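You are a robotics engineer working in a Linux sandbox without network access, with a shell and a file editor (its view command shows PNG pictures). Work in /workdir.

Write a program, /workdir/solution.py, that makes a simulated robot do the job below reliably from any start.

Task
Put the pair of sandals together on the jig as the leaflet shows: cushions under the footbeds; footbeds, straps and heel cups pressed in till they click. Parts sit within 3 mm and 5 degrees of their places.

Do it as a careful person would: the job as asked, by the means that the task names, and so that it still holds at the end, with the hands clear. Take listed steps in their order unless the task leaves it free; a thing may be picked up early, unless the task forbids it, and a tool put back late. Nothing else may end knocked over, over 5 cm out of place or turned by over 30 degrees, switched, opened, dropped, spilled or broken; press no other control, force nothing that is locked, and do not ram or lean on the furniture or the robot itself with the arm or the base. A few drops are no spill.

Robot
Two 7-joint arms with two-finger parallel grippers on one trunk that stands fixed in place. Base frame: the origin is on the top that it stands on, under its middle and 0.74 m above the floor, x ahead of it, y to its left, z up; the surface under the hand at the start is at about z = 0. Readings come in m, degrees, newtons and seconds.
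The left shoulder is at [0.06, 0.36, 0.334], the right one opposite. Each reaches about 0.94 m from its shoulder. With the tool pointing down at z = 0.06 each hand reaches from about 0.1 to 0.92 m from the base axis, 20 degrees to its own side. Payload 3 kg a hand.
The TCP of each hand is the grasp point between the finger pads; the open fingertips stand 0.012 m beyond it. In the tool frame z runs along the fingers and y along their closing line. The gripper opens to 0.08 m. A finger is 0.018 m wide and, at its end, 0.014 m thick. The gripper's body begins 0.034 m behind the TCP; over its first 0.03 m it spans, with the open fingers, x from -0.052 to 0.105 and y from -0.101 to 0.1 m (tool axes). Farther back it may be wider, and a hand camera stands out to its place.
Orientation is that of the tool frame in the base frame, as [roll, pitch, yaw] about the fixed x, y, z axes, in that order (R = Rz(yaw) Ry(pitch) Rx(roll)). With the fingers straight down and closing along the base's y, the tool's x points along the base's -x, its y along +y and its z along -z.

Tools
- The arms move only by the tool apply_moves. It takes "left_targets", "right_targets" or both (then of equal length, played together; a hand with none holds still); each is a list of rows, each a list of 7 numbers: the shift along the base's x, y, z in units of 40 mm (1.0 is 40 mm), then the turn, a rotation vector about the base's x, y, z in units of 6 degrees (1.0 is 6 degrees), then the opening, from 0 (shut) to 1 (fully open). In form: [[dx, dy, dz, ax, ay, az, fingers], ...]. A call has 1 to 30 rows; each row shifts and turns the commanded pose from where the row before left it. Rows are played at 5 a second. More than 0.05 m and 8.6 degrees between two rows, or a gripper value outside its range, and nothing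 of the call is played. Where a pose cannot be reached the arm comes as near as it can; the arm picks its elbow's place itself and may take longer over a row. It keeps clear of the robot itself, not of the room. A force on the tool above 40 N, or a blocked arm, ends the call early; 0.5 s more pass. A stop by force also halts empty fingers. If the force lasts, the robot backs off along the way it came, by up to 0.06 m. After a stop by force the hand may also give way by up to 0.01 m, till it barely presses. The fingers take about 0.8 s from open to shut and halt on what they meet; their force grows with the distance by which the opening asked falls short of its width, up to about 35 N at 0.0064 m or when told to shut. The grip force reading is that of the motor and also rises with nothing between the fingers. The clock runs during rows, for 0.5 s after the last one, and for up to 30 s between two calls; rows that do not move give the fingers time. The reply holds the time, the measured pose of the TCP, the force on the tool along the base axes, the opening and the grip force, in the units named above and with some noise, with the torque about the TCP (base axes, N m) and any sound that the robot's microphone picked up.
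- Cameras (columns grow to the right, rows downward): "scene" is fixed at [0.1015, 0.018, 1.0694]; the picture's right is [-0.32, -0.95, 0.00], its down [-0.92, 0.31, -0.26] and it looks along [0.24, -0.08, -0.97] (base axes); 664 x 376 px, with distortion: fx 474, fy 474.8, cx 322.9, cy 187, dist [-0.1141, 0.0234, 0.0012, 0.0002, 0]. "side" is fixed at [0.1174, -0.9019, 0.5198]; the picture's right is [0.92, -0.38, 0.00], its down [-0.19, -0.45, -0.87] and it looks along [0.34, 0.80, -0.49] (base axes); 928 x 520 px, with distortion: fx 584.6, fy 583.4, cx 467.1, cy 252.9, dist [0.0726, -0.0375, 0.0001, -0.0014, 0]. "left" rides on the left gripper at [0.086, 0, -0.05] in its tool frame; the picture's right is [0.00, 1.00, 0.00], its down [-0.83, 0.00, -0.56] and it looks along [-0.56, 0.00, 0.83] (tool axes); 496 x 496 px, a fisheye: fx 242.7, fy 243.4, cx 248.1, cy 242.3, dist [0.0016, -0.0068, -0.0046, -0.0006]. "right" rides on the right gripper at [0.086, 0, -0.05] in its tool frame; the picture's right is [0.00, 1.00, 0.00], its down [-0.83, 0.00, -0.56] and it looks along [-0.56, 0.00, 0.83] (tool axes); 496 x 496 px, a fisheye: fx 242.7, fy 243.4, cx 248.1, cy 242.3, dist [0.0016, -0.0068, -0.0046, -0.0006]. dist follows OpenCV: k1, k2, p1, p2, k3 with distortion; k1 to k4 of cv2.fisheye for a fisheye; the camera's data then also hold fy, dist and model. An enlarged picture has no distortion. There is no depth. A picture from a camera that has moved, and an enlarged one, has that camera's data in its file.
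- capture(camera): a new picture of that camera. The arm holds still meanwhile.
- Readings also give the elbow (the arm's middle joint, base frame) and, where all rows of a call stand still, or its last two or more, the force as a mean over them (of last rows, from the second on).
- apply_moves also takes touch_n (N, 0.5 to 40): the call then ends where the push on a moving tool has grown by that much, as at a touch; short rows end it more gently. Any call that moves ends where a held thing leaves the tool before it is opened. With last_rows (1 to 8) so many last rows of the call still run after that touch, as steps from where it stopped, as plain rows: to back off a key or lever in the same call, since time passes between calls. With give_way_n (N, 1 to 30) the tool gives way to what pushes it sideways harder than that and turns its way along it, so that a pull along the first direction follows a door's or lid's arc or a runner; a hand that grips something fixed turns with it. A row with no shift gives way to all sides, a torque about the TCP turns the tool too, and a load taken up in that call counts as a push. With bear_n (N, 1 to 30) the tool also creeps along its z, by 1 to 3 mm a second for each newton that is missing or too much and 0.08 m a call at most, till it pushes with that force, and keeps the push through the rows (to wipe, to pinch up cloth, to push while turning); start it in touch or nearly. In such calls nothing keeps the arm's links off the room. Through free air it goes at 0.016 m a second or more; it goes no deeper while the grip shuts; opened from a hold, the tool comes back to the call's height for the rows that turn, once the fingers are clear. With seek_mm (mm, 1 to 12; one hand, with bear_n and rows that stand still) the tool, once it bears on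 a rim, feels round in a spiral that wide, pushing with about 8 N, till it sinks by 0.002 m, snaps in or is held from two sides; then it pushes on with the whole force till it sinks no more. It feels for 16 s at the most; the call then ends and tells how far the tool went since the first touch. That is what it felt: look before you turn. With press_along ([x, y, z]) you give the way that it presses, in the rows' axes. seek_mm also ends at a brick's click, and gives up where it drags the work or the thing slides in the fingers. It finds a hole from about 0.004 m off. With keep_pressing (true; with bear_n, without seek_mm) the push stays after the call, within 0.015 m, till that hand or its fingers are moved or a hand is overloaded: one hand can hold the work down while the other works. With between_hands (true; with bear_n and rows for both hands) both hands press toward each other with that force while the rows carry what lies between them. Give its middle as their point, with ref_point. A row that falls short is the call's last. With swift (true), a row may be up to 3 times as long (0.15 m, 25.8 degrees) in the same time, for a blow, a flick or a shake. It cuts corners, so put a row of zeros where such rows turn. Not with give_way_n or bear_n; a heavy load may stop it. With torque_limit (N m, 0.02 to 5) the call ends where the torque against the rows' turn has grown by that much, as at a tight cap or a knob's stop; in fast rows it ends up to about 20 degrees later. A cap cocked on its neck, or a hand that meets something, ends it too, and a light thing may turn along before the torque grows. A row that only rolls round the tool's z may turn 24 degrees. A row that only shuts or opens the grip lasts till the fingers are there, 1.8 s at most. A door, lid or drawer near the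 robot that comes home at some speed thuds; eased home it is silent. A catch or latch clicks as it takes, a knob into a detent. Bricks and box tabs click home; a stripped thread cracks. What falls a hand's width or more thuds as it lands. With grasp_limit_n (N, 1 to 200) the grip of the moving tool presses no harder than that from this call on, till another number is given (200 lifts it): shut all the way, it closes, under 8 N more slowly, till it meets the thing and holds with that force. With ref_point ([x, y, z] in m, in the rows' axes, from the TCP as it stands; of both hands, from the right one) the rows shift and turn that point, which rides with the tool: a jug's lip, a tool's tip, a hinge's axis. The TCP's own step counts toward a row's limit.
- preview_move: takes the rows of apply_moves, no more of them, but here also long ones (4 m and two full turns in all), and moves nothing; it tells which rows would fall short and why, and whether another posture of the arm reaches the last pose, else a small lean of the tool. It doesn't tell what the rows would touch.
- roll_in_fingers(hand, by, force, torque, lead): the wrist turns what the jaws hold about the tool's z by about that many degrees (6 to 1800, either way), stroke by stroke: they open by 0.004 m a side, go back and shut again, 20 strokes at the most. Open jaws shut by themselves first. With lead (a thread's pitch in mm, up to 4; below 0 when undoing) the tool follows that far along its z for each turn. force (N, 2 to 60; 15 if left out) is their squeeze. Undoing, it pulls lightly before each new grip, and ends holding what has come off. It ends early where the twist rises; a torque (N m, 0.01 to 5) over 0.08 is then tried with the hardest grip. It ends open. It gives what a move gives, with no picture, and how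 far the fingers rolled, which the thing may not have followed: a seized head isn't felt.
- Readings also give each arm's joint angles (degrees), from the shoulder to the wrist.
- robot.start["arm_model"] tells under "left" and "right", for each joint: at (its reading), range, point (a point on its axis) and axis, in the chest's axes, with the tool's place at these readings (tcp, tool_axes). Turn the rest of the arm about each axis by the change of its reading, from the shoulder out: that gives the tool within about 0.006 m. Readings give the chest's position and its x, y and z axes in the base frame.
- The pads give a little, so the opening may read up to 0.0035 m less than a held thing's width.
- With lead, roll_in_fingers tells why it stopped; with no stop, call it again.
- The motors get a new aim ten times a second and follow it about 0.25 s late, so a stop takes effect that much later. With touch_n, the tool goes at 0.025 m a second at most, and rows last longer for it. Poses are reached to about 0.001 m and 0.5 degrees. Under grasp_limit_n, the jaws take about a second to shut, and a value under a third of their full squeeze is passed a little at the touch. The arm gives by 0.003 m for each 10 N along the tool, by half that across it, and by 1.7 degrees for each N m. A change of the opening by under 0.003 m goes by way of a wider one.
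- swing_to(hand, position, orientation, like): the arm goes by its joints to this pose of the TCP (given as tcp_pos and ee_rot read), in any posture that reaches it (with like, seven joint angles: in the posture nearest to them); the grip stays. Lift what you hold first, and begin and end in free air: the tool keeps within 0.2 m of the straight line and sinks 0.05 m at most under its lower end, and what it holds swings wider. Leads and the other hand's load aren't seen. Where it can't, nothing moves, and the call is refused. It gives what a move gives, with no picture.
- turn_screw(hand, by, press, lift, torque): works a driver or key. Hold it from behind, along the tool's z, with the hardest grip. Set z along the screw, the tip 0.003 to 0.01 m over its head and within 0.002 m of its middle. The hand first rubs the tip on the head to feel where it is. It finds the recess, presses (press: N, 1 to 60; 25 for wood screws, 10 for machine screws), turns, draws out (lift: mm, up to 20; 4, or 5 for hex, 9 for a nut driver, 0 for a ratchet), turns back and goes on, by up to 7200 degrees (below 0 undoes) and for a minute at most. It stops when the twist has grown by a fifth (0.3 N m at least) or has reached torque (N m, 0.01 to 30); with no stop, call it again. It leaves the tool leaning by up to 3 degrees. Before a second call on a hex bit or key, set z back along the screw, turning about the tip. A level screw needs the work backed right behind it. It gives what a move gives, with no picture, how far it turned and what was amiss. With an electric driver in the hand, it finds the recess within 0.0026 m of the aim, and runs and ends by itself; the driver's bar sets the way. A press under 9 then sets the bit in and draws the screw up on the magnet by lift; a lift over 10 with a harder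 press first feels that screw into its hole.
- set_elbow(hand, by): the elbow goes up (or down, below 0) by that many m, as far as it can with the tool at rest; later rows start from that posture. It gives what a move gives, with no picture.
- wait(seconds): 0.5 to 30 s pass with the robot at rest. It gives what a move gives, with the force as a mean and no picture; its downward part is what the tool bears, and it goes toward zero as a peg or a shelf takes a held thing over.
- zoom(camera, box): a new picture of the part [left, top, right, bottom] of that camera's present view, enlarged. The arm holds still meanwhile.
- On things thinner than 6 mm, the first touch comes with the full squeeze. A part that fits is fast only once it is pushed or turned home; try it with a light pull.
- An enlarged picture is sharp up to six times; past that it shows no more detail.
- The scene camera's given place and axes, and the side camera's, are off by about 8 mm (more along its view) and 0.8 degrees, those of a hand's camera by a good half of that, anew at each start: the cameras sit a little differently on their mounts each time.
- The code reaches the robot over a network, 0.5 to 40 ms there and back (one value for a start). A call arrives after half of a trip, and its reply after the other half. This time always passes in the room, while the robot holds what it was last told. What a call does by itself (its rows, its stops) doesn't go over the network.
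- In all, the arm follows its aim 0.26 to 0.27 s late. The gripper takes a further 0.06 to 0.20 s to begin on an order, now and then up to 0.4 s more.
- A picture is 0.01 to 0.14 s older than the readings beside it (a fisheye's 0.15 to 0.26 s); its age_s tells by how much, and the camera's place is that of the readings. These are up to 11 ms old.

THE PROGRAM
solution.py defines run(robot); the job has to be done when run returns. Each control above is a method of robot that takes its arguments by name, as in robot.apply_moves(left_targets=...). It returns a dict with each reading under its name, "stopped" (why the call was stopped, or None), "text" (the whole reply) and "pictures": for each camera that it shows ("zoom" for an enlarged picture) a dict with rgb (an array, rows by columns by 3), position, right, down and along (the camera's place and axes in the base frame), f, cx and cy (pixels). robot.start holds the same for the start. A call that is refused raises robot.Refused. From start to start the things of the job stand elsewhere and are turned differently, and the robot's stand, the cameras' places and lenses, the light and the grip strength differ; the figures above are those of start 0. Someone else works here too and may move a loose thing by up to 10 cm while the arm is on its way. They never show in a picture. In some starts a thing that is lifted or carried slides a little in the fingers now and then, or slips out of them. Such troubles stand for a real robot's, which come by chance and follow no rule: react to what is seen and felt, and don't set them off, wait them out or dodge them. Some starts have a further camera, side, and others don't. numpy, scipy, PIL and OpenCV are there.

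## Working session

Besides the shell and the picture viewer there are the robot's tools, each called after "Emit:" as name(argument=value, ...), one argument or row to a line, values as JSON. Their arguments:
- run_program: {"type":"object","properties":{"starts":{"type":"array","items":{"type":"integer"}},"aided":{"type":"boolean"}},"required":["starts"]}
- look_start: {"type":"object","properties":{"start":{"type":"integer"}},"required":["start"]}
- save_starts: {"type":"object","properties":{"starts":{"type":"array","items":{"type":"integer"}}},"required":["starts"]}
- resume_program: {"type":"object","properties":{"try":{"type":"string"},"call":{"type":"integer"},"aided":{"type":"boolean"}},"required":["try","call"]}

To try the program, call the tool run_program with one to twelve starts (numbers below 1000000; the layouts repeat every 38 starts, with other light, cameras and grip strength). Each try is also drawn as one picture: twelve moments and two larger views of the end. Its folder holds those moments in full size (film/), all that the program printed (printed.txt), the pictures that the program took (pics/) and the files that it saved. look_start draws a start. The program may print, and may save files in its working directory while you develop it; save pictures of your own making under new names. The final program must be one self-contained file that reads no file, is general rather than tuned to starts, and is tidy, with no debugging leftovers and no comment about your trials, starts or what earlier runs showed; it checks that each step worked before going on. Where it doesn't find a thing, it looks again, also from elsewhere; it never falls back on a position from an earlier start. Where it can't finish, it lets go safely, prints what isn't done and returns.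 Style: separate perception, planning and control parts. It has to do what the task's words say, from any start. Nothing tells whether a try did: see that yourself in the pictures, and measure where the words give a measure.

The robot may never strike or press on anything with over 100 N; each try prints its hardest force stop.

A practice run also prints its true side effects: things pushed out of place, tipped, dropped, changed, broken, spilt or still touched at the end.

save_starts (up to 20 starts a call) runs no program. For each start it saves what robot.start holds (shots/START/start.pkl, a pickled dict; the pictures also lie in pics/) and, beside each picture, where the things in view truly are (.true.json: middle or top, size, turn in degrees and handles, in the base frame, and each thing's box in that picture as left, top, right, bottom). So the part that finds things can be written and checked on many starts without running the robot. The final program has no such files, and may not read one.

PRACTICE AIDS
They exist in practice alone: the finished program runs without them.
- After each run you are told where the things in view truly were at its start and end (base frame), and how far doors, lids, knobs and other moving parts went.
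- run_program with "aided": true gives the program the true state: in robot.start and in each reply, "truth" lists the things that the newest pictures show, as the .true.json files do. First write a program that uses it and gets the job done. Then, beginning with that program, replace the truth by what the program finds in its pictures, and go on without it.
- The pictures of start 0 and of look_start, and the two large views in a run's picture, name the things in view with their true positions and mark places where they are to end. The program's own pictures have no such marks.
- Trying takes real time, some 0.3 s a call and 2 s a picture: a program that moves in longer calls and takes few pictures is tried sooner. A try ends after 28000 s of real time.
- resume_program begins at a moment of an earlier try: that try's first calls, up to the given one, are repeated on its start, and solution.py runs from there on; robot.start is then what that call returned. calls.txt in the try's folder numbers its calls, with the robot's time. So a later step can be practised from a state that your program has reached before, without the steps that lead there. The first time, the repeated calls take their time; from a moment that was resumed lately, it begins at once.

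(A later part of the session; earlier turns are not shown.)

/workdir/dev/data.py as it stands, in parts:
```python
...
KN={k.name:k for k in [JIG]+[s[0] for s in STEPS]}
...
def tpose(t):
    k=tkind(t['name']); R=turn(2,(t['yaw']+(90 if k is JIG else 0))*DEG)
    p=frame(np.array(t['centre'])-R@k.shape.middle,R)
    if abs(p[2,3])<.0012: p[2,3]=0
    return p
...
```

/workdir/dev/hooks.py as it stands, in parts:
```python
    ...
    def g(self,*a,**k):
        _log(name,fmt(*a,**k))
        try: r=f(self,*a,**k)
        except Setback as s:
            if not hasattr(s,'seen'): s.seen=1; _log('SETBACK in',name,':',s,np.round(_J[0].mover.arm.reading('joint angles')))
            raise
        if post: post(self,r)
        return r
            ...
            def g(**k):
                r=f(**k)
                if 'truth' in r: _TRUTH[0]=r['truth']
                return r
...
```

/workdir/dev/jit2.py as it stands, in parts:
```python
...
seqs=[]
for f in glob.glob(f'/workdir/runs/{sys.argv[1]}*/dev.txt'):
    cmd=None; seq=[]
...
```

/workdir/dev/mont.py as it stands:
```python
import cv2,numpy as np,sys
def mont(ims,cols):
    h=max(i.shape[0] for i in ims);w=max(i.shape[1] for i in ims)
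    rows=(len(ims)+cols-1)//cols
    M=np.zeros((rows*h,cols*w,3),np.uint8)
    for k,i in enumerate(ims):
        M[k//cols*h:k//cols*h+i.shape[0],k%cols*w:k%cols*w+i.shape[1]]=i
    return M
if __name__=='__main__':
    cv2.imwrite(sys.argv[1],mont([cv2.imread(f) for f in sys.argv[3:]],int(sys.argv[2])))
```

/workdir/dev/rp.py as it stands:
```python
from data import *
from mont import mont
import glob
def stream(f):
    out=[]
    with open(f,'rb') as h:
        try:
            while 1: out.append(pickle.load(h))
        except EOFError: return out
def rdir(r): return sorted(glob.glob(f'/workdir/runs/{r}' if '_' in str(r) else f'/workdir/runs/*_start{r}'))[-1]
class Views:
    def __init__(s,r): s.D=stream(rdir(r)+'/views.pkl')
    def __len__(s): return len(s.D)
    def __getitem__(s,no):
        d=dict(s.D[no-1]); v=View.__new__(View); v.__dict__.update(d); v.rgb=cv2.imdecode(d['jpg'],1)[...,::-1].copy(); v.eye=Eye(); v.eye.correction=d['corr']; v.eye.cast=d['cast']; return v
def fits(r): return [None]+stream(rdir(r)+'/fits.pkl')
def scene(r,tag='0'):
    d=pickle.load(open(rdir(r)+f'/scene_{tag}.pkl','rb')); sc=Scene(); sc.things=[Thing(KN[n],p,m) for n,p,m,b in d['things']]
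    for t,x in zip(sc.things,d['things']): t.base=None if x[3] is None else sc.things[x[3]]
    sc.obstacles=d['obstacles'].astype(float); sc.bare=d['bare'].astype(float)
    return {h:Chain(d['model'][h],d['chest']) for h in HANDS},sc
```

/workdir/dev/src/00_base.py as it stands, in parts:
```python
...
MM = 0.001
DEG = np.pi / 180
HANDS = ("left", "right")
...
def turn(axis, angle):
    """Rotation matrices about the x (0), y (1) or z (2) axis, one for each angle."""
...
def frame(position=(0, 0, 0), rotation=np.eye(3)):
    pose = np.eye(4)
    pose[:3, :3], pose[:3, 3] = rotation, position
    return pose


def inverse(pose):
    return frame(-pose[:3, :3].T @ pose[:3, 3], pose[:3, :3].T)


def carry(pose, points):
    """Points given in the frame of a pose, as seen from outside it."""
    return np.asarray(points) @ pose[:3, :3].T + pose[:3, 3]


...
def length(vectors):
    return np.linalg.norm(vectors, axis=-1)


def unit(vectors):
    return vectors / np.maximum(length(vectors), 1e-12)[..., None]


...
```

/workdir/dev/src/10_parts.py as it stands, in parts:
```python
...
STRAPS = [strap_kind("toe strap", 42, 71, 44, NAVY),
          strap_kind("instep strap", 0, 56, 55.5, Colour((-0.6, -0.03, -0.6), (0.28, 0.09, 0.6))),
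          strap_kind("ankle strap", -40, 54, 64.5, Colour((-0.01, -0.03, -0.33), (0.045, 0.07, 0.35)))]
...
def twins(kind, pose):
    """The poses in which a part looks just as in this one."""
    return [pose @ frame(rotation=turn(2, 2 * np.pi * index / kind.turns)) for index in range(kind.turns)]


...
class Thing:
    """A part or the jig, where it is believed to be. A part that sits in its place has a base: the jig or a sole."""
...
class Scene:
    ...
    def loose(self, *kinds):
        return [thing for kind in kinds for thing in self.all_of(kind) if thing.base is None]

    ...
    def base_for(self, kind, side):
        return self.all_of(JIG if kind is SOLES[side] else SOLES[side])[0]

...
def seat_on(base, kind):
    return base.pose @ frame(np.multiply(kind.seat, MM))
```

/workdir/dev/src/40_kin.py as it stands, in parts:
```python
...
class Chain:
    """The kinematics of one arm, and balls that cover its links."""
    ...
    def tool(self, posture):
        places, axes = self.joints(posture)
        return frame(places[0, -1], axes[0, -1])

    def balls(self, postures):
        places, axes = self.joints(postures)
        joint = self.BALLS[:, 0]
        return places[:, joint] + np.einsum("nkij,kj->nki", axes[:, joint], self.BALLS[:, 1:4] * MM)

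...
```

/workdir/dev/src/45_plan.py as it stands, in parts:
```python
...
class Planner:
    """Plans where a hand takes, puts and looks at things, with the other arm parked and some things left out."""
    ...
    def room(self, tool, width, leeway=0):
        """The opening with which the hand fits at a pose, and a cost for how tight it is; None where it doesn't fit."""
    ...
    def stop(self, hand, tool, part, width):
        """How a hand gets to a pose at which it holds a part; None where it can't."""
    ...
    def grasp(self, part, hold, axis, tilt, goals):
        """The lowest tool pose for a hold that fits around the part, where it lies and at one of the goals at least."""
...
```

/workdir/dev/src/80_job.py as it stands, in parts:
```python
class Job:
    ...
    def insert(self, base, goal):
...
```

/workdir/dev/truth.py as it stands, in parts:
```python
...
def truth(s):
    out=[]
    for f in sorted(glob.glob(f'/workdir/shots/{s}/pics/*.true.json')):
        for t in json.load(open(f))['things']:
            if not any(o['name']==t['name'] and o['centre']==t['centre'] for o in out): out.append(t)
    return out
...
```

```bash
cd /workdir/runs; grep -H -E "measure_load\*" 02[36]*/dev.txt | grep -v start10/ | sed 's#/dev.txt##' | cut -c1-165 | head -30; grep -E "measure_load" 026_start10/dev.txt | head -4 | cut -c1-150; grep -B4 "falls short" 026_start0/dev.txt | cut -c1-150; grep -A3 "pick.*right footbed" 026_start0/dev.txt | cut -c1-150;  awk '$1>=300 && $1<=308' 026_start12/dev.txt | sed -E 's/([0-9]\.[0-9]{3})[0-9]+/\1/g; s/the robot refused a move.*//' | cut -c1-130 | head -24
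```

```text
023_start11:  383.0   #38 measure_load* ball cushion e0.94 c0.44 s0.88 d [-0.2  0.3 -2.5  0.2 -0.2  0. ] TRUE-err [-0.4  1.1  0.2] yaw 0.0 tilt 0.3/1 
026_start12:  665.7   #117 measure_load*** heel cup e0.65 c0.99 s0.98 d [ 0.5 -0.7 -3.1  2.4  0.5 -0.3] TRUE-err [ -28.  -576.4   51.2] yaw -140.5 tilt 2.4/0 
026_start12:  671.5   #118 measure_load* heel cup e0.68 c0.98 s0.98 d [-0.7  0.2  1.3  0.2 -1.1  0.1] TRUE-err [-242.4 -228.4  104.9] yaw -73.1 tilt 1.2/0 
026_start12:  675.1   #120 measure_load* heel cup e0.73 c0.99 s0.98 d [-3.1 -0.6 -2.3 -0.4  4.6 -0.3] TRUE-err [-243.4 -228.6   43.9] yaw -72.8 tilt 4.4/0 
026_start12:  735.5   #138 measure_load* heel cup e0.67 c0.99 s0.99 d [-1.4  0.4 -2.6  0.3  4.   0.3] TRUE-err [ 0.1  0.1 -0.2] yaw -0.0 tilt 4.0/1 
  215.7   #5 measure_load left sole e0.85 c0.73 s0.84 d [-0.1 -0.2  0.1 -0.1 -0.2  0.1] TRUE-err [ 0.8  0.2 -0.1] yaw 0.5 tilt 0.2/0 
  218.3   #6 measure_load left sole e0.84 c0.78 s0.84 d [ 0.1  0.2  0.1 -0.  -0.  -0.1] TRUE-err [-0.  -0.1 -0.1] yaw -0.1 tilt 0.2/0 
  220.8   #8 measure_load left sole e0.83 c0.76 s0.85 d [ 0.   0.1 -0.2 -0.   0.1  0. ] TRUE-err [ 0.7 -0.1 -0.2] yaw -0.1 tilt 0.1/0 
  243.0   #13 measure_load** right sole e0.20 c0.71 s0.90 d [  4.7  -0.3   3.5   0.6 -11.8  -1. ] TRUE-err [ 2.4  0.  -2.5] yaw -1.5 tilt 11.9/24 
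  459.8     apply 4x [  0.1   0.5 -43.1] f56  [0.2451, -0.388, 0.0586] F [0.2, 0.2, -0.8] op 0.056  ["left hand out of reach, approached as far as the
  460.5     apply 4x [  0.1   0.5 -43.1] f56  [0.245, -0.388, 0.0586] F [-0.6, -0.2, 1.0] op 0.056  ["left hand out of reach, approached as far as the
  461.3     apply 4x [  0.2   0.5 -43.1] f56  [0.2451, -0.388, 0.0586] F [0.4, -0.1, 0.8] op 0.056  ["left hand out of reach, approached as far as the
  462.1     apply 1x [0.  0.  6.9] f56  [0.2466, -0.3869, 0.0646] F [-0.1, -0.3, 0.3] op 0.056   
  462.1 SETBACK in pick : the arm falls short of a pose [ 58.  67.  26.  57. -12.  62.  82.]
  443.4 pick left right footbed at [ 0.27 -0.38  0.  ] hold (-21, -1.1, 5) tilt 14 cost 3.1 lift 0.050
  446.4     swing   [0.4386, -0.36, 0.6277] F [0.3, -0.4, -0.5] op 0.0558   [  0. -25.   0. 100.  -0. 105.   0.]
  447.9     swing   [0.5608, 0.1753, 0.5434] F [0.0, 1.0, 0.3] op 0.0502   [12. -2.  9. 89. -3. 95. 20.]
  450.5     swing   [0.2454, -0.388, 0.0653] F [0.3, 0.1, 0.2] op 0.0502   [ 59.  67.  26.  57. -12.  63.  82.]
--
  462.1 pick left right footbed at [ 0.27 -0.38  0.  ] hold (-21, -1.1, 5) tilt 14 cost 3.0 lift 0.050
  467.0     swing   [0.2453, -0.3874, 0.065] F [-0.2, -0.1, 0.3] op 0.056   [ 50.  72.  44.  56. -31.  65. -91.]
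  468.1   #69 track right footbed e0.85 c0.99 s1.00 d [ 0.6 -0.5 -0.6  0.   0.  -0.1] TRUE-err [-0.3 -0.3 -0.6] yaw 0.2 tilt 0.0/0 
  469.5     apply 3x [  0.4  -0.5 -30.4] f56  [0.2465, -0.3886, 0.0346] F [0.7, -0.8, 0.0] op 0.056   
  300.2     swing   [0.227, 0.218, 0.075] F [0.2, 0.4, -0.4] op 0.050   [ 56.  32.  16. 121.  -3.  22. -48.]
  300.2     REFUSED swing_to [0.160, 0.255, 0.067] [ 59.  36.  20. 118.  -5.  18. -41.] 
  301.1     swing   [0.195, 0.237, 0.070] F [-0.4, -0.4, 0.4] op 0.050   [ 58.  34.  17. 119.  -3.  20. -45.]
  301.1     REFUSED swing_to [0.160, 0.255, 0.067] [ 59.  36.  20. 118.  -5.  18. -41.] 
  302.2     swing   [0.173, 0.243, 0.057] F [-0.4, 0.0, -0.1] op 0.050   [ 48.  39.  28. 117. -22.  22. -30.]
  302.2     REFUSED swing_to [0.160, 0.255, 0.067] [ 38.  44.  40. 115. -40.  24. -17.] 
  303.2     swing   [0.165, 0.247, 0.059] F [-0.3, 0.4, 0.9] op 0.050   [ 43.  41.  34. 116. -31.  23. -24.]
  303.2     REFUSED swing_to [0.160, 0.255, 0.067] [ 38.  44.  40. 115. -40.  24. -17.] 
  304.0     swing   [0.162, 0.251, 0.062] F [-0.6, 0.0, 0.5] op 0.050   [ 41.  42.  36. 116. -35.  24. -20.]
  304.0     REFUSED swing_to [0.160, 0.255, 0.067] [ 38.  44.  40. 115. -40.  24. -17.] 
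  304.8     swing   [0.161, 0.253, 0.064] F [-1.4, -0.8, -0.2] op 0.050   [ 40.  43.  38. 116. -38.  24. -19.]
  304.8     REFUSED swing_to [0.160, 0.255, 0.067] [ 38.  44.  40. 115. -40.  24. -17.] 
  304.8     REFUSED swing_to [0.157, 0.251, 0.059] [ 44.  41.  33. 116. -30.  22. -24.] 
  304.8     REFUSED swing_to [0.159, 0.251, 0.061] [ 42.  42.  36. 116. -34.  23. -22.] 
  304.8     REFUSED swing_to [0.160, 0.252, 0.062] [ 41.  43.  37. 116. -36.  24. -20.] 
  305.6     swing   [0.160, 0.252, 0.063] F [-0.4, -0.6, -0.1] op 0.050   [ 40.  43.  38. 116. -38.  24. -19.]
  305.6     REFUSED swing_to [0.160, 0.252, 0.062] [ 41.  43.  37. 116. -36.  24. -20.] 
  305.6     REFUSED swing_to [0.160, 0.252, 0.064] [ 39.  43.  38. 116. -38.  24. -18.] 
  305.6     REFUSED swing_to [0.160, 0.252, 0.063] [ 39.  43.  38. 116. -38.  24. -19.] 
  306.4     swing   [0.160, 0.252, 0.063] F [-0.2, -0.4, 0.2] op 0.050   [ 40.  43.  38. 116. -38.  24. -19.]
  306.4     REFUSED swing_to [0.160, 0.252, 0.063] [ 39.  43.  38. 116. -38.  24. -19.] 
  307.1     swing   [0.160, 0.252, 0.063] F [0.9, 0.2, -0.5] op 0.050   [ 40.  43.  38. 116. -38.  24. -19.]
  307.1     REFUSED swing_to [0.160, 0.252, 0.063] [ 39.  43.  38. 116. -38.  24. -19.] 
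  307.1 SETBACK in pick : there is no way to a pose [ 40.  43.  38. 116. -38.  24. -19.]
```

```bash
cd /workdir/runs; awk '$1>=585 && $1<=700' 026_start0/dev.txt | grep -E "pick|touch_n|bear|#.*(instep|sole)|SETB|aside" | sed -E 's/\{.touch_n.: ([0-9])\}/T\1/; s/row.*TOUCH/TOUCH/' | cut -c1-150 | head -24; cd ../dev; python - <<'EOF'
from rp import *
ims=[cv2.imread('/workdir/runs/026_start5/fits/2.jpg'),cv2.imread('/workdir/runs/026_start5/fits/1.jpg'),cv2.imread('/workdir/runs/026_start14/fits/47.jpg')]
V=Views('026_start1'); k=[i+1 for i,d in enumerate(V.D) if d['time']>628]
ims+=[np.ascontiguousarray(V[i].rgb[...,::-1]) for i in k[:3]]
cv2.imwrite('/workdir/pics/m1.png',mont(ims,3))
EOF
```

```text
  585.0   #97 measure_load instep strap e0.84 c0.93 s0.88 d [-0.6  0.   0.5 -0.3 -0.1  0.1] TRUE-err [-0.8  0.8  0.4] yaw 0.4 tilt 0.4/0 
  590.8   #98 measure_load instep strap e0.82 c0.90 s0.88 d [ 0.  -0.1  0.1 -0.2 -0.3  0. ] TRUE-err [-0.2  1.1 -0. ] yaw -0.2 tilt 0.6/1 
  590.8   #99 track left sole e0.89 c0.80 s0.71 d [-0.6 -0.   0.2 -0.  -0.   0.1] TRUE-err [-0.2  0.2  0.3] yaw 0.1 tilt 0.2/0 
  594.2   #100 measure_load instep strap e0.88 c0.87 s0.88 d [ 0.  -0.1  0.  -0.   0.2  0. ] TRUE-err [-0.4  0.8  0.6] yaw 0.3 tilt 0.3/0 
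  594.2   #101 track left sole e0.89 c0.74 s0.48 d [-0.2 -0.2 -0.  -0.   0.  -0. ] TRUE-err [-0.4  0.   0.3] yaw 0.1 tilt 0.2/0 
  598.7     apply 11x [  0.1   0.1 -17.5] f0 T5 [0.3437, -0.0342, 0.0596] F [0.5, 0.4, 0.0] op 0.0547 TOUCH  
  600.8     apply 8x [0. 0. 0.] f0 {'bear_n': 14} [0.3441, -0.034, 0.0595] F [-2.6, -3.5, 14.0] op 0.0547   
  602.8   #102 measure_load instep strap e0.88 c0.85 s0.88 d [ 0.1  0.1 -0.  -0.1  0.  -0.1] TRUE-err [0.6 0.1 0.4] yaw -0.0 tilt 0.3/0 
  602.8   #103 track left sole e0.90 c0.71 s0.45 d [-0.9  0.  -0.1 -0.   0.  -0.1] TRUE-err [-0.3  0.   0.2] yaw -0.0 tilt 0.2/0 
  607.3     apply 11x [ -0.2  -0.1 -17.1] f0 T5 [0.341, -0.0344, 0.0706] F [-1.2, -0.2, 0.1] op 0.0547 TOUCH  
  609.0   #104 measure_load instep strap e0.87 c0.86 s0.88 d [ 0.1 -0.3 -0.  -0.   0.   0.1] TRUE-err [-0.2  0.5 -0. ] yaw 0.0 tilt 0.6/1 
  609.0   #105 track left sole e0.88 c0.73 s0.47 d [ 0.1 -0.5  0.   0.   0.  -0.2] TRUE-err [-0.2  0.6  0.2] yaw -0.2 tilt 0.2/0 
  614.1     apply 11x [ -0.2  -0.2 -17.3] f0 T5 [0.3437, -0.0344, 0.0594] F [0.7, -0.4, -0.4] op 0.0547 TOUCH  
  616.2     apply 8x [0. 0. 0.] f0 {'bear_n': 14} [0.3437, -0.0342, 0.0594] F [-0.2, -5.7, 16.0] op 0.0547   
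  618.2   #106 measure_load instep strap e0.88 c0.85 s0.86 d [-0.  -0.3 -0.2  0.   0.  -0.2] TRUE-err [0.2 0.1 0.3] yaw -0.2 tilt 0.2/0 
  618.2   #107 track left sole e0.90 c0.72 s0.46 d [-0.6  0.1 -0.1 -0.  -0.   0. ] TRUE-err [ 0.2 -0.3  0.1] yaw -0.1 tilt 0.2/0 
  622.4     apply 11x [ -0.5  -0.1 -17.9] f0 T5 [0.3416, -0.0336, 0.0595] F [0.7, 0.3, 0.5] op 0.0547 TOUCH  
  624.5     apply 8x [0. 0. 0.] f0 {'bear_n': 14} [0.3418, -0.0334, 0.0594] F [-2.7, -3.4, 13.6] op 0.0547   
  626.5   #108 measure_load instep strap e0.89 c0.85 s0.88 d [-0.2  0.4 -0.1  0.   0.   0.2] TRUE-err [0.2 0.9 0.1] yaw 0.3 tilt 0.3/1 
  626.5   #109 track left sole e0.89 c0.68 s0.47 d [-0.6  0.5 -0.   0.   0.   0. ] TRUE-err [-0.4  0.2  0. ] yaw -0.1 tilt 0.2/0 
  630.9     apply 11x [  0.2  -0.4 -17.4] f0 T5 [0.3417, -0.035, 0.0597] F [0.6, 0.3, 0.6] op 0.0547 TOUCH  
  633.0     apply 8x [0. 0. 0.] f0 {'bear_n': 14} [0.3421, -0.0347, 0.0594] F [-2.8, -4.0, 13.8] op 0.0547   
  635.0   #110 measure_load instep strap e0.88 c0.86 s0.88 d [-0.1  0.1  0.2  0.   0.  -0.1] TRUE-err [-0.2  0.6  0.2] yaw -0.4 tilt 0.3/0 
  635.0   #111 track left sole e0.88 c0.71 s0.46 d [ 0.2 -0.6  0.   0.  -0.  -0.3] TRUE-err [-0.2  0.6  0.1] yaw -0.5 tilt 0.2/0 
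```

View /workdir/pics/m1.png

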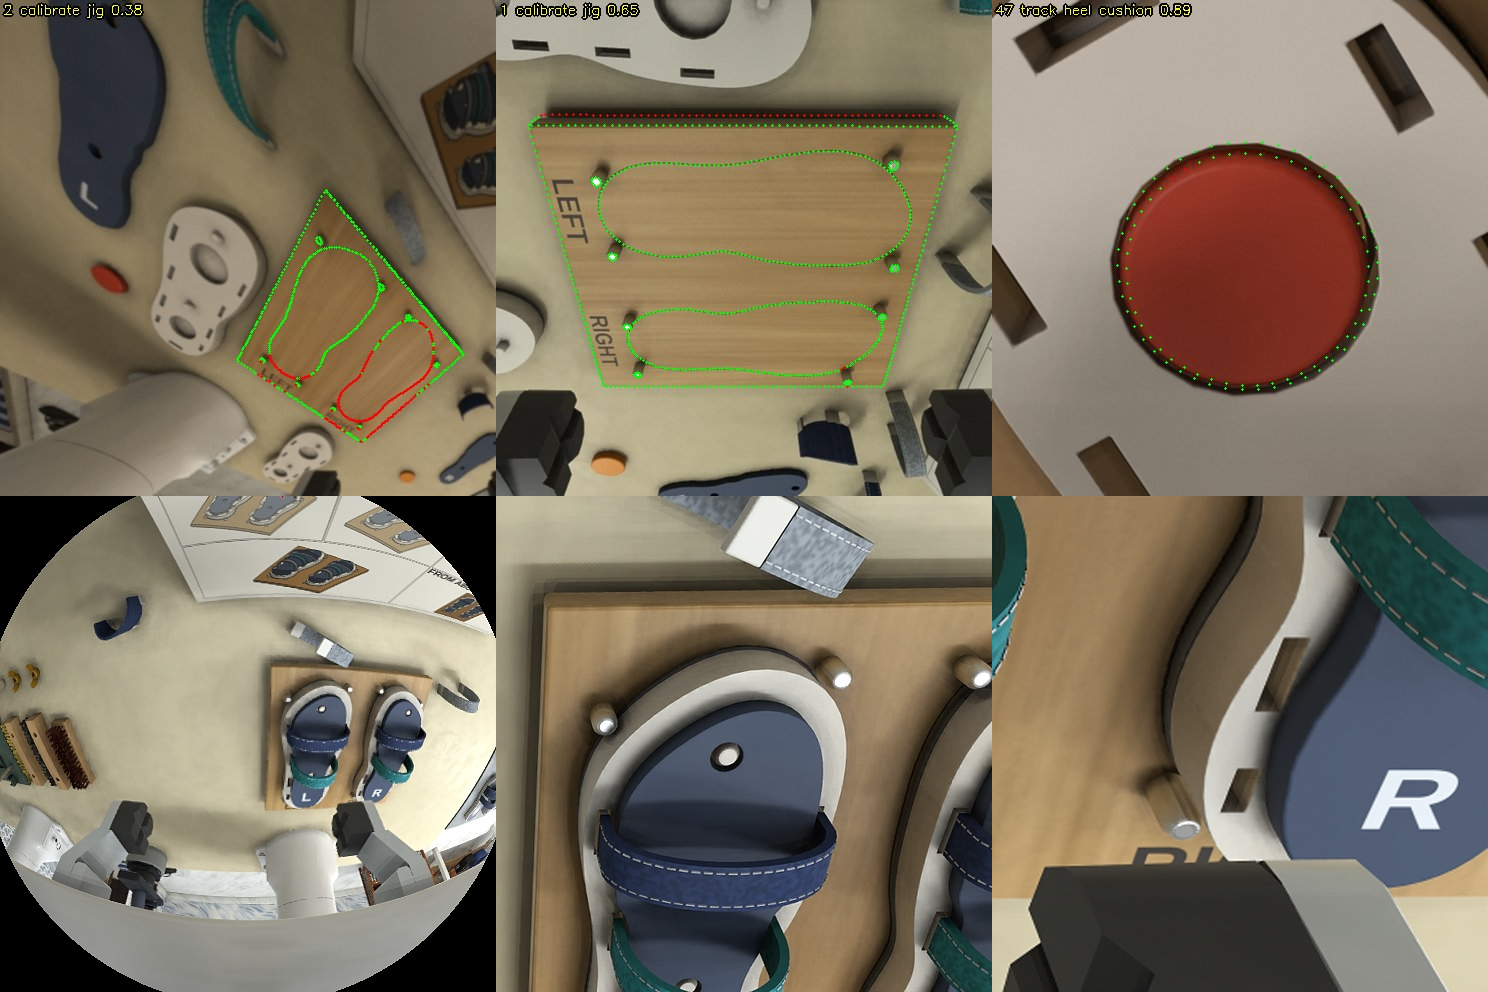

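```bash
cd /workdir/runs; f() { sed -E 's/\{.touch_n.: ([0-9])\}/T\1/; s/row.*TOUCH/TOUCH/' | cut -c1-150; }; awk '$1>=565 && $1<=755' 026_start0/dev.txt | grep -E "pick|snap|SETB|aside" | f; echo; for s in 0 1 12; do grep -E "step ==|snap|bear|touch_n.: 5" 026_start$s/dev.txt | awk '/footbed/{p=1} p' | python3 -c "
import sys,re
o=''
for l in sys.stdin:
    if 'step' in l: o+='\n'+' '.join(l.split()[3:6])+': '
    else:
        m=re.search(r'\[[^\[]*, ([\d.]+)\] F \[(.*?)\]',l); o+=('B' if 'bear' in l else 'p')+str(round(float(m.group(1))*1000,1))+('!' if 'snap' in l else '')+' '
print(o)"; done
```

```text
  568.2 pick right instep strap at [ 0.54 -0.41  0.03] hold (0, 0, 24.9375) tilt 0 cost 0.9 lift 0.064
  659.6 SETBACK in insert : it doesn't go into its place [ 49.   3.  -0. 151.   0.  26.  49.]
  659.6 put_aside 
  676.5 pick left instep strap at [0.51 0.16 0.03] hold (0, 0, 24.9375) tilt 0 cost 1.8 lift 0.064
  710.6     apply 11x [  0.1   0.2 -17.5] f0 T5 [0.3427, -0.0349, 0.0591] F [0.1, 0.5, 1.1] op 0.0546 TOUCH ['heard: snap'] 
  714.8 pick left instep strap at [ 0.36 -0.39  0.03] hold (0, 0, 24.9375) tilt 14 cost 2.7 lift 0.064
  748.0     apply 11x [ -0.4  -0.1 -17.6] f0 T5 [0.3434, -0.1453, 0.059] F [-0.2, -0.1, 0.0] op 0.0549 TOUCH ['heard: snap'] 
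  752.2 SETBACK in step : the ankle strap couldn't be put in [ 56.  26.   3. 114.  14.  48.  47.]


left footbed -1: p55.9! 
right footbed 1: p55.7! 
toe strap -1: p67.6 p57.7! 
toe strap 1: p57.3! 
instep strap -1: p59.6 B59.5 p70.6 p59.4 B59.4 p59.5 B59.4 p59.7 B59.4 p70.8 p59.6 B59.5 p70.8 p70.3 p59.1! 
instep strap 1: p59.0! 
ankle strap -1: 

left footbed -1: p54.8! 
right footbed 1: p59.3! 
toe strap -1: p57.9! 
toe strap 1: p56.2 B56.1! 
instep strap -1: p60.2! 
instep strap 1: p59.3! 
ankle strap -1: p64.1! 
ankle strap 1: 

left footbed -1: p54.5! 
right footbed 1: p54.8! 
toe strap -1: p56.7! 
toe strap 1: p56.0! 
instep strap -1: p58.5! 
instep strap 1: p85.7! 
ankle strap -1: p63.2! 
ankle strap 1: p63.1! 
heel cup -1: p81.5 p81.7 p81.6 p81.5 p81.3 p70.4 B68.4! 
heel cup 1: p80.8 p70.1 B68.0! 
```

```bash
cd /workdir/dev; python - <<'EOF'
from rp import *
import re
for r in ('026_start0','026_start1','026_start12'):
    V=Views(r);F=fits(r); last=None; sole=None
    for l in open(rdir(r)+'/dev.txt'):
        m=re.search(r'#(\d+) (measure_load|track .* sole)',l)
        if m:
            f=F[int(m.group(1))]
            if 'measure' in l: last=f
            else: sole=f
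        if ('snap' in l or 'bear_n' in l):
            p=np.array(eval(re.search(r'(\[[^\[]*\]) F',l).group(1))); v=V[last['views'][0]]; k=KN[last['kind']]
            pose=frame(p-v.tool[:3,3])@last['out'][0]; seat=sole['out'][0]@frame(np.multiply(k.seat,MM))
            mid=Thing(k,last['out'][0]).middle
            T=min([t for t in last['truth'] if t['name']==k.name],key=lambda t:length(mid-t['centre']))
            print(r[4:],k.name,'snap' if 'snap' in l else 'NO','B' if 'bear' in l else ' ',((pose[:3,3]-seat[:3,3])/MM).round(1),'true z',round((T['centre'][2]+p[2]-v.tool[2,3])/MM,1),T['yaw'],T['tilt'],(Rotation.from_matrix(pose[:3,:3]).as_euler('xyz',degrees=True)).round(1),T.get('size'))
EOF
```

```text
start0 left footbed snap   [-0.1  0.2 -0.2] true z 45.3 0.0 0 [-0.2 -0.  -0.3] [0.174, 0.062, 0.008]
start0 right footbed snap   [-0.5 -0.  -0.7] true z 45.0 -1.0 1 [-0.3  0.2 -0.6] [0.174, 0.062, 0.008]
start0 toe strap snap   [-0.1 -0.2 -0.1] true z 51.4 0.0 1 [-0.4 -0.1 -0.4] [0.016, 0.071, 0.044]
start0 toe strap snap   [ 0.9 -0.5  0.1] true z 51.6 -1.0 0 [  0.2   0.7 179.5] [0.016, 0.071, 0.044]
start0 instep strap NO B [0.4 0.5 0.3] true z 57.2 -180.0 0 [-0.3  0.2  0.3] [0.016, 0.056, 0.055]
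start0 instep strap NO B [1.3 0.5 0.2] true z 57.7 -180.0 1 [-0.4 -0.4  0. ] [0.016, 0.056, 0.055]
start0 instep strap NO B [-0.2  1.1  0.2] true z 57.2 -180.0 0 [-0.2  0.1 -0.2] [0.016, 0.056, 0.055]
start0 instep strap NO B [ 0.8 -0.3  0.1] true z 57.3 -180.0 1 [-0.1 -0.3  0.3] [0.016, 0.056, 0.055]
start0 instep strap NO B [1.3 0.5 0.1] true z 57.7 179.0 0 [-0.  -0.3 -0.6] [0.016, 0.056, 0.055]
start0 instep strap snap   [0.5 0.1 0.4] true z 58.5 180.0 0 [-0.4  0.1 -0.3] [0.016, 0.056, 0.055]
start0 instep strap snap   [-0.1 -0.3  0.4] true z 58.2 179.0 0 [-0.3 -0.5 -0.6] [0.016, 0.056, 0.055]
start1 left footbed snap   [ 0.3  0.2 -0.1] true z 45.0 0.0 1 [-0.2  0.   0.1] [0.174, 0.062, 0.008]
start1 right footbed snap   [-0.4  0.2 -0.1] true z 45.3 0.0 0 [-0.1  0.  -0.1] [0.174, 0.062, 0.008]
start1 toe strap snap   [0.4 0.9 0.1] true z 51.7 1.0 0 [  -0.    -0.2 -179.4] [0.016, 0.071, 0.044]
start1 toe strap snap B [ 0.2 -0.2 -0.4] true z 51.6 0.0 1 [-0.3  0.3  0. ] [0.016, 0.071, 0.044]
start1 instep strap snap   [0.2 1.7 0.9] true z 57.8 -179.0 0 [   0.    -0.1 -179.4] [0.016, 0.056, 0.055]
start1 instep strap snap   [-0.1  0.1  1.1] true z 58.3 0.0 0 [  -0.1   -0.3 -179.9] [0.016, 0.056, 0.055]
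start1 ankle strap snap   [-1.3  0.2  0.6] true z 62.7 0.0 0 [   0.1   -0.1 -179.9] [0.016, 0.054, 0.064]
start12 left footbed snap   [ 0.1 -0.2 -0.1] true z 44.7 0.0 0 [-0.1 -0.1 -0.2] [0.174, 0.062, 0.008]
start12 right footbed snap   [ 0.4  0.  -0.1] true z 45.0 0.0 0 [ 0.  -0.1  0.2] [0.174, 0.062, 0.008]
start12 toe strap snap   [ 0.5  0.6 -0.5] true z 51.6 179.0 0 [ 0.2 -0.4 -0.6] [0.016, 0.071, 0.044]
start12 toe strap snap   [ 0.1 -0.1  0.1] true z 51.6 0.0 1 [   0.3    0.1 -180. ] [0.016, 0.071, 0.044]
start12 instep strap snap   [0.5 0.2 0.4] true z 58.4 -180.0 0 [-0.3  0.1  0.1] [0.016, 0.056, 0.055]
start12 instep strap snap   [-0.5 -0.7  0.6] true z 57.9 0.0 0 [-0.4  0.3 -0.7] [0.016, 0.056, 0.055]
start12 ankle strap snap   [-0.2 -0.4  0.5] true z 62.3 0.0 0 [-0.2 -0.2 -0.2] [0.016, 0.054, 0.064]
start12 ankle strap snap   [0.1 0.4 0.3] true z 61.9 0.0 0 [-0.   0.2 -0.5] [0.016, 0.054, 0.064]
start12 heel cup snap B [-1.5 -0.9 -1.7] true z 8.0 73.0 0 [-0.5  1.2  0.9] [0.029, 0.052, 0.051]
start12 heel cup snap B [-0.2  0.1 -1.6] true z 54.9 0.0 4 [-0.2  0.5 -0.4] [0.029, 0.052, 0.051]
```

```bash
cd /workdir/dev; cat > /tmp/e.py <<'EOF'
import sys; sys.path.insert(0,'/workdir/dev')
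from rp import *
ch,sc=scene('026_start0','end')
O=sc.obstacles; O=O[(abs(O[:,1]+.09)<.15)&(O[:,2]<1)&(O[:,0]>.45)]
print('board front x by height',[(round(z,2),round(O[abs(O[:,2]-z)<.012,0].min(),3)) for z in np.arange(.02,.3,.03) if (abs(O[:,2]-z)<.012).any()])
for part in sc.loose(STRAPS[2]):
    P=Planner(ch,sc,part); print(part.middle)
    for hold in part.kind.holds:
      for sg in (1,-1):
        o=[]
        for tilt in sorted(P.TILTS):
            axis=sg*part.pose[:3,:3]@hold.axis; down=unit(axis*axis[2]-Z); R=np.transpose([np.cross(axis,down),axis,down])@turn(1,tilt)
            tool=frame(carry(part.pose,np.multiply(hold.point,MM))-hold.rise*MM*down,R)
            a=bool(P.room(tool,hold.width*MM)); goals=twins(part.kind,seat_on(sc.base_for(part.kind,-1),part.kind))
            b=''.join(str(int(bool(P.room(g@inverse(part.pose)@tool,hold.width*MM)))) for g in goals); g=P.grasp(part,hold,axis,tilt,goals)
            o.append(f"{tilt/DEG:.0f}:{int(a)}{b}{'G'+''.join(h[0] for h in HANDS if P.stop(h,g,part,hold.width*MM)) if g is not None else ''}")
        print(hold.point[2],hold.axis,sg,' '.join(o))
ch,sc=scene('026_start12'); P=Planner(ch,sc)
for h,q in (('right',[39,43,38,116,-38,24,-19]),('right',[59,36,20,118,-5,18,-41]),('left',[58,67,26,57,-12,62,82]),('right',[29,55,56,98,-47,50,68]),('right',[29,55,53,105,-40,47,-78])):
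    c=ch[h]; q=np.radians(q)*c.signs; B=c.balls(q)[0]; F=P.pilots[h].fixtures; D=length(B[:,None]-F[:,:3])-Chain.RADII[:,None]-F[:,3]; i,j=np.unravel_index(D.argmin(),D.shape)
    print(h,c.tool(q)[:3,3],'gap',D.min().round(3),Chain.BALLS[i],F[j])
bad=[]
for s in range(38):
    T=truth(s); j=tpose([t for t in T if 'jig' in t['name']][0])
    for n in ('heel cushion','ball cushion','toe strap','instep strap','ankle strap'):
        L=[t['centre'][1] for t in T if t['name']==n]
        if len(L)==2 and L[0]<L[1]: bad.append((s,n))
print(bad)
EOF
timeout 300 python /tmp/e.py
```

```text
board front x by height [(np.float64(0.02), np.float64(0.539)), (np.float64(0.05), np.float64(0.542)), (np.float64(0.08), np.float64(0.565)), (np.float64(0.11), np.float64(0.583)), (np.float64(0.14), np.float64(0.604)), (np.float64(0.17), np.float64(0.621)), (np.float64(0.2), np.float64(0.638)), (np.float64(0.23), np.float64(0.646)), (np.float64(0.26), np.float64(0.664)), (np.float64(0.29), np.float64(0.671))]
[ 0.497 -0.129  0.032]
26.0625 [0. 1. 0.] 1 -56:000 -48:010 -40:010 -32:010 -28:010 -23:010 -14:011 0:011 14:011 23:001 28:001 32:001 40:001 48:001 56:001
26.0625 [0. 1. 0.] -1 -56:000 -48:001 -40:001 -32:001 -28:001 -23:001 -14:011 0:011 14:011 23:010 28:010 32:010 40:010 48:010 56:010
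30.214285714285715 [0. 1. 0.] 1 -56:000 -48:010 -40:010 -32:010 -28:010 -23:010 -14:011 0:011 14:011 23:001 28:001 32:001 40:001 48:001 56:001
30.214285714285715 [0. 1. 0.] -1 -56:000 -48:001 -40:001 -32:001 -28:001 -23:001 -14:011 0:011 14:011 23:010 28:010 32:010 40:010 48:010 56:010
61.5 [1. 0. 0.] 1 -56:010 -48:010 -40:011 -32:011 -28:011 -23:011 -14:011 0:011 14:011 23:011 28:011 32:011 40:011 48:011 56:011
61.5 [1. 0. 0.] -1 -56:001 -48:001 -40:011 -32:011 -28:011 -23:011 -14:011 0:011 14:011 23:011 28:011 32:011 40:011 48:011 56:011
[ 0.499 -0.057  0.032]
26.0625 [0. 1. 0.] 1 -56:000 -48:010 -40:010 -32:010 -28:010 -23:010 -14:011 0:011 14:011 23:001 28:001 32:001 40:001 48:001 56:001
26.0625 [0. 1. 0.] -1 -56:000 -48:001 -40:001 -32:001 -28:001 -23:001 -14:011 0:011 14:011 23:010 28:010 32:010 40:010 48:010 56:010
30.214285714285715 [0. 1. 0.] 1 -56:000 -48:010 -40:010 -32:010 -28:010 -23:010 -14:011 0:011 14:011 23:001 28:001 32:001 40:001 48:001 56:001
30.214285714285715 [0. 1. 0.] -1 -56:000 -48:001 -40:001 -32:001 -28:001 -23:001 -14:011 0:011 14:011 23:010 28:010 32:010 40:010 48:010 56:010
61.5 [1. 0. 0.] 1 -56:010 -48:010 -40:011 -32:011 -28:011 -23:011 -14:011 0:011 14:011 23:011 28:011 32:011 40:011 48:011 56:011
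61.5 [1. 0. 0.] -1 -56:001 -48:001 -40:011 -32:011 -28:011 -23:011 -14:011 0:011 14:011 23:011 28:011 32:011 40:011 48:011 56:011
right [0.166 0.25  0.064] gap 0.029 [   6    0    0 -225   46] [0.06  0.283 0.334 0.085]
right [0.16  0.253 0.063] gap 0.027 [   6    0    0 -225   46] [0.06  0.283 0.334 0.085]
left [ 0.257 -0.387  0.065] gap 0.026 [  4   0 -75   0  52] [ 0.06  -0.283  0.334  0.085]
right [0.208 0.303 0.121] gap 0.019 [ 4  0 75  0 52] [0.06  0.283 0.334 0.085]
right [0.17  0.259 0.073] gap 0.03 [ 4  0 75  0 52] [0.06  0.283 0.334 0.085]
[]
```

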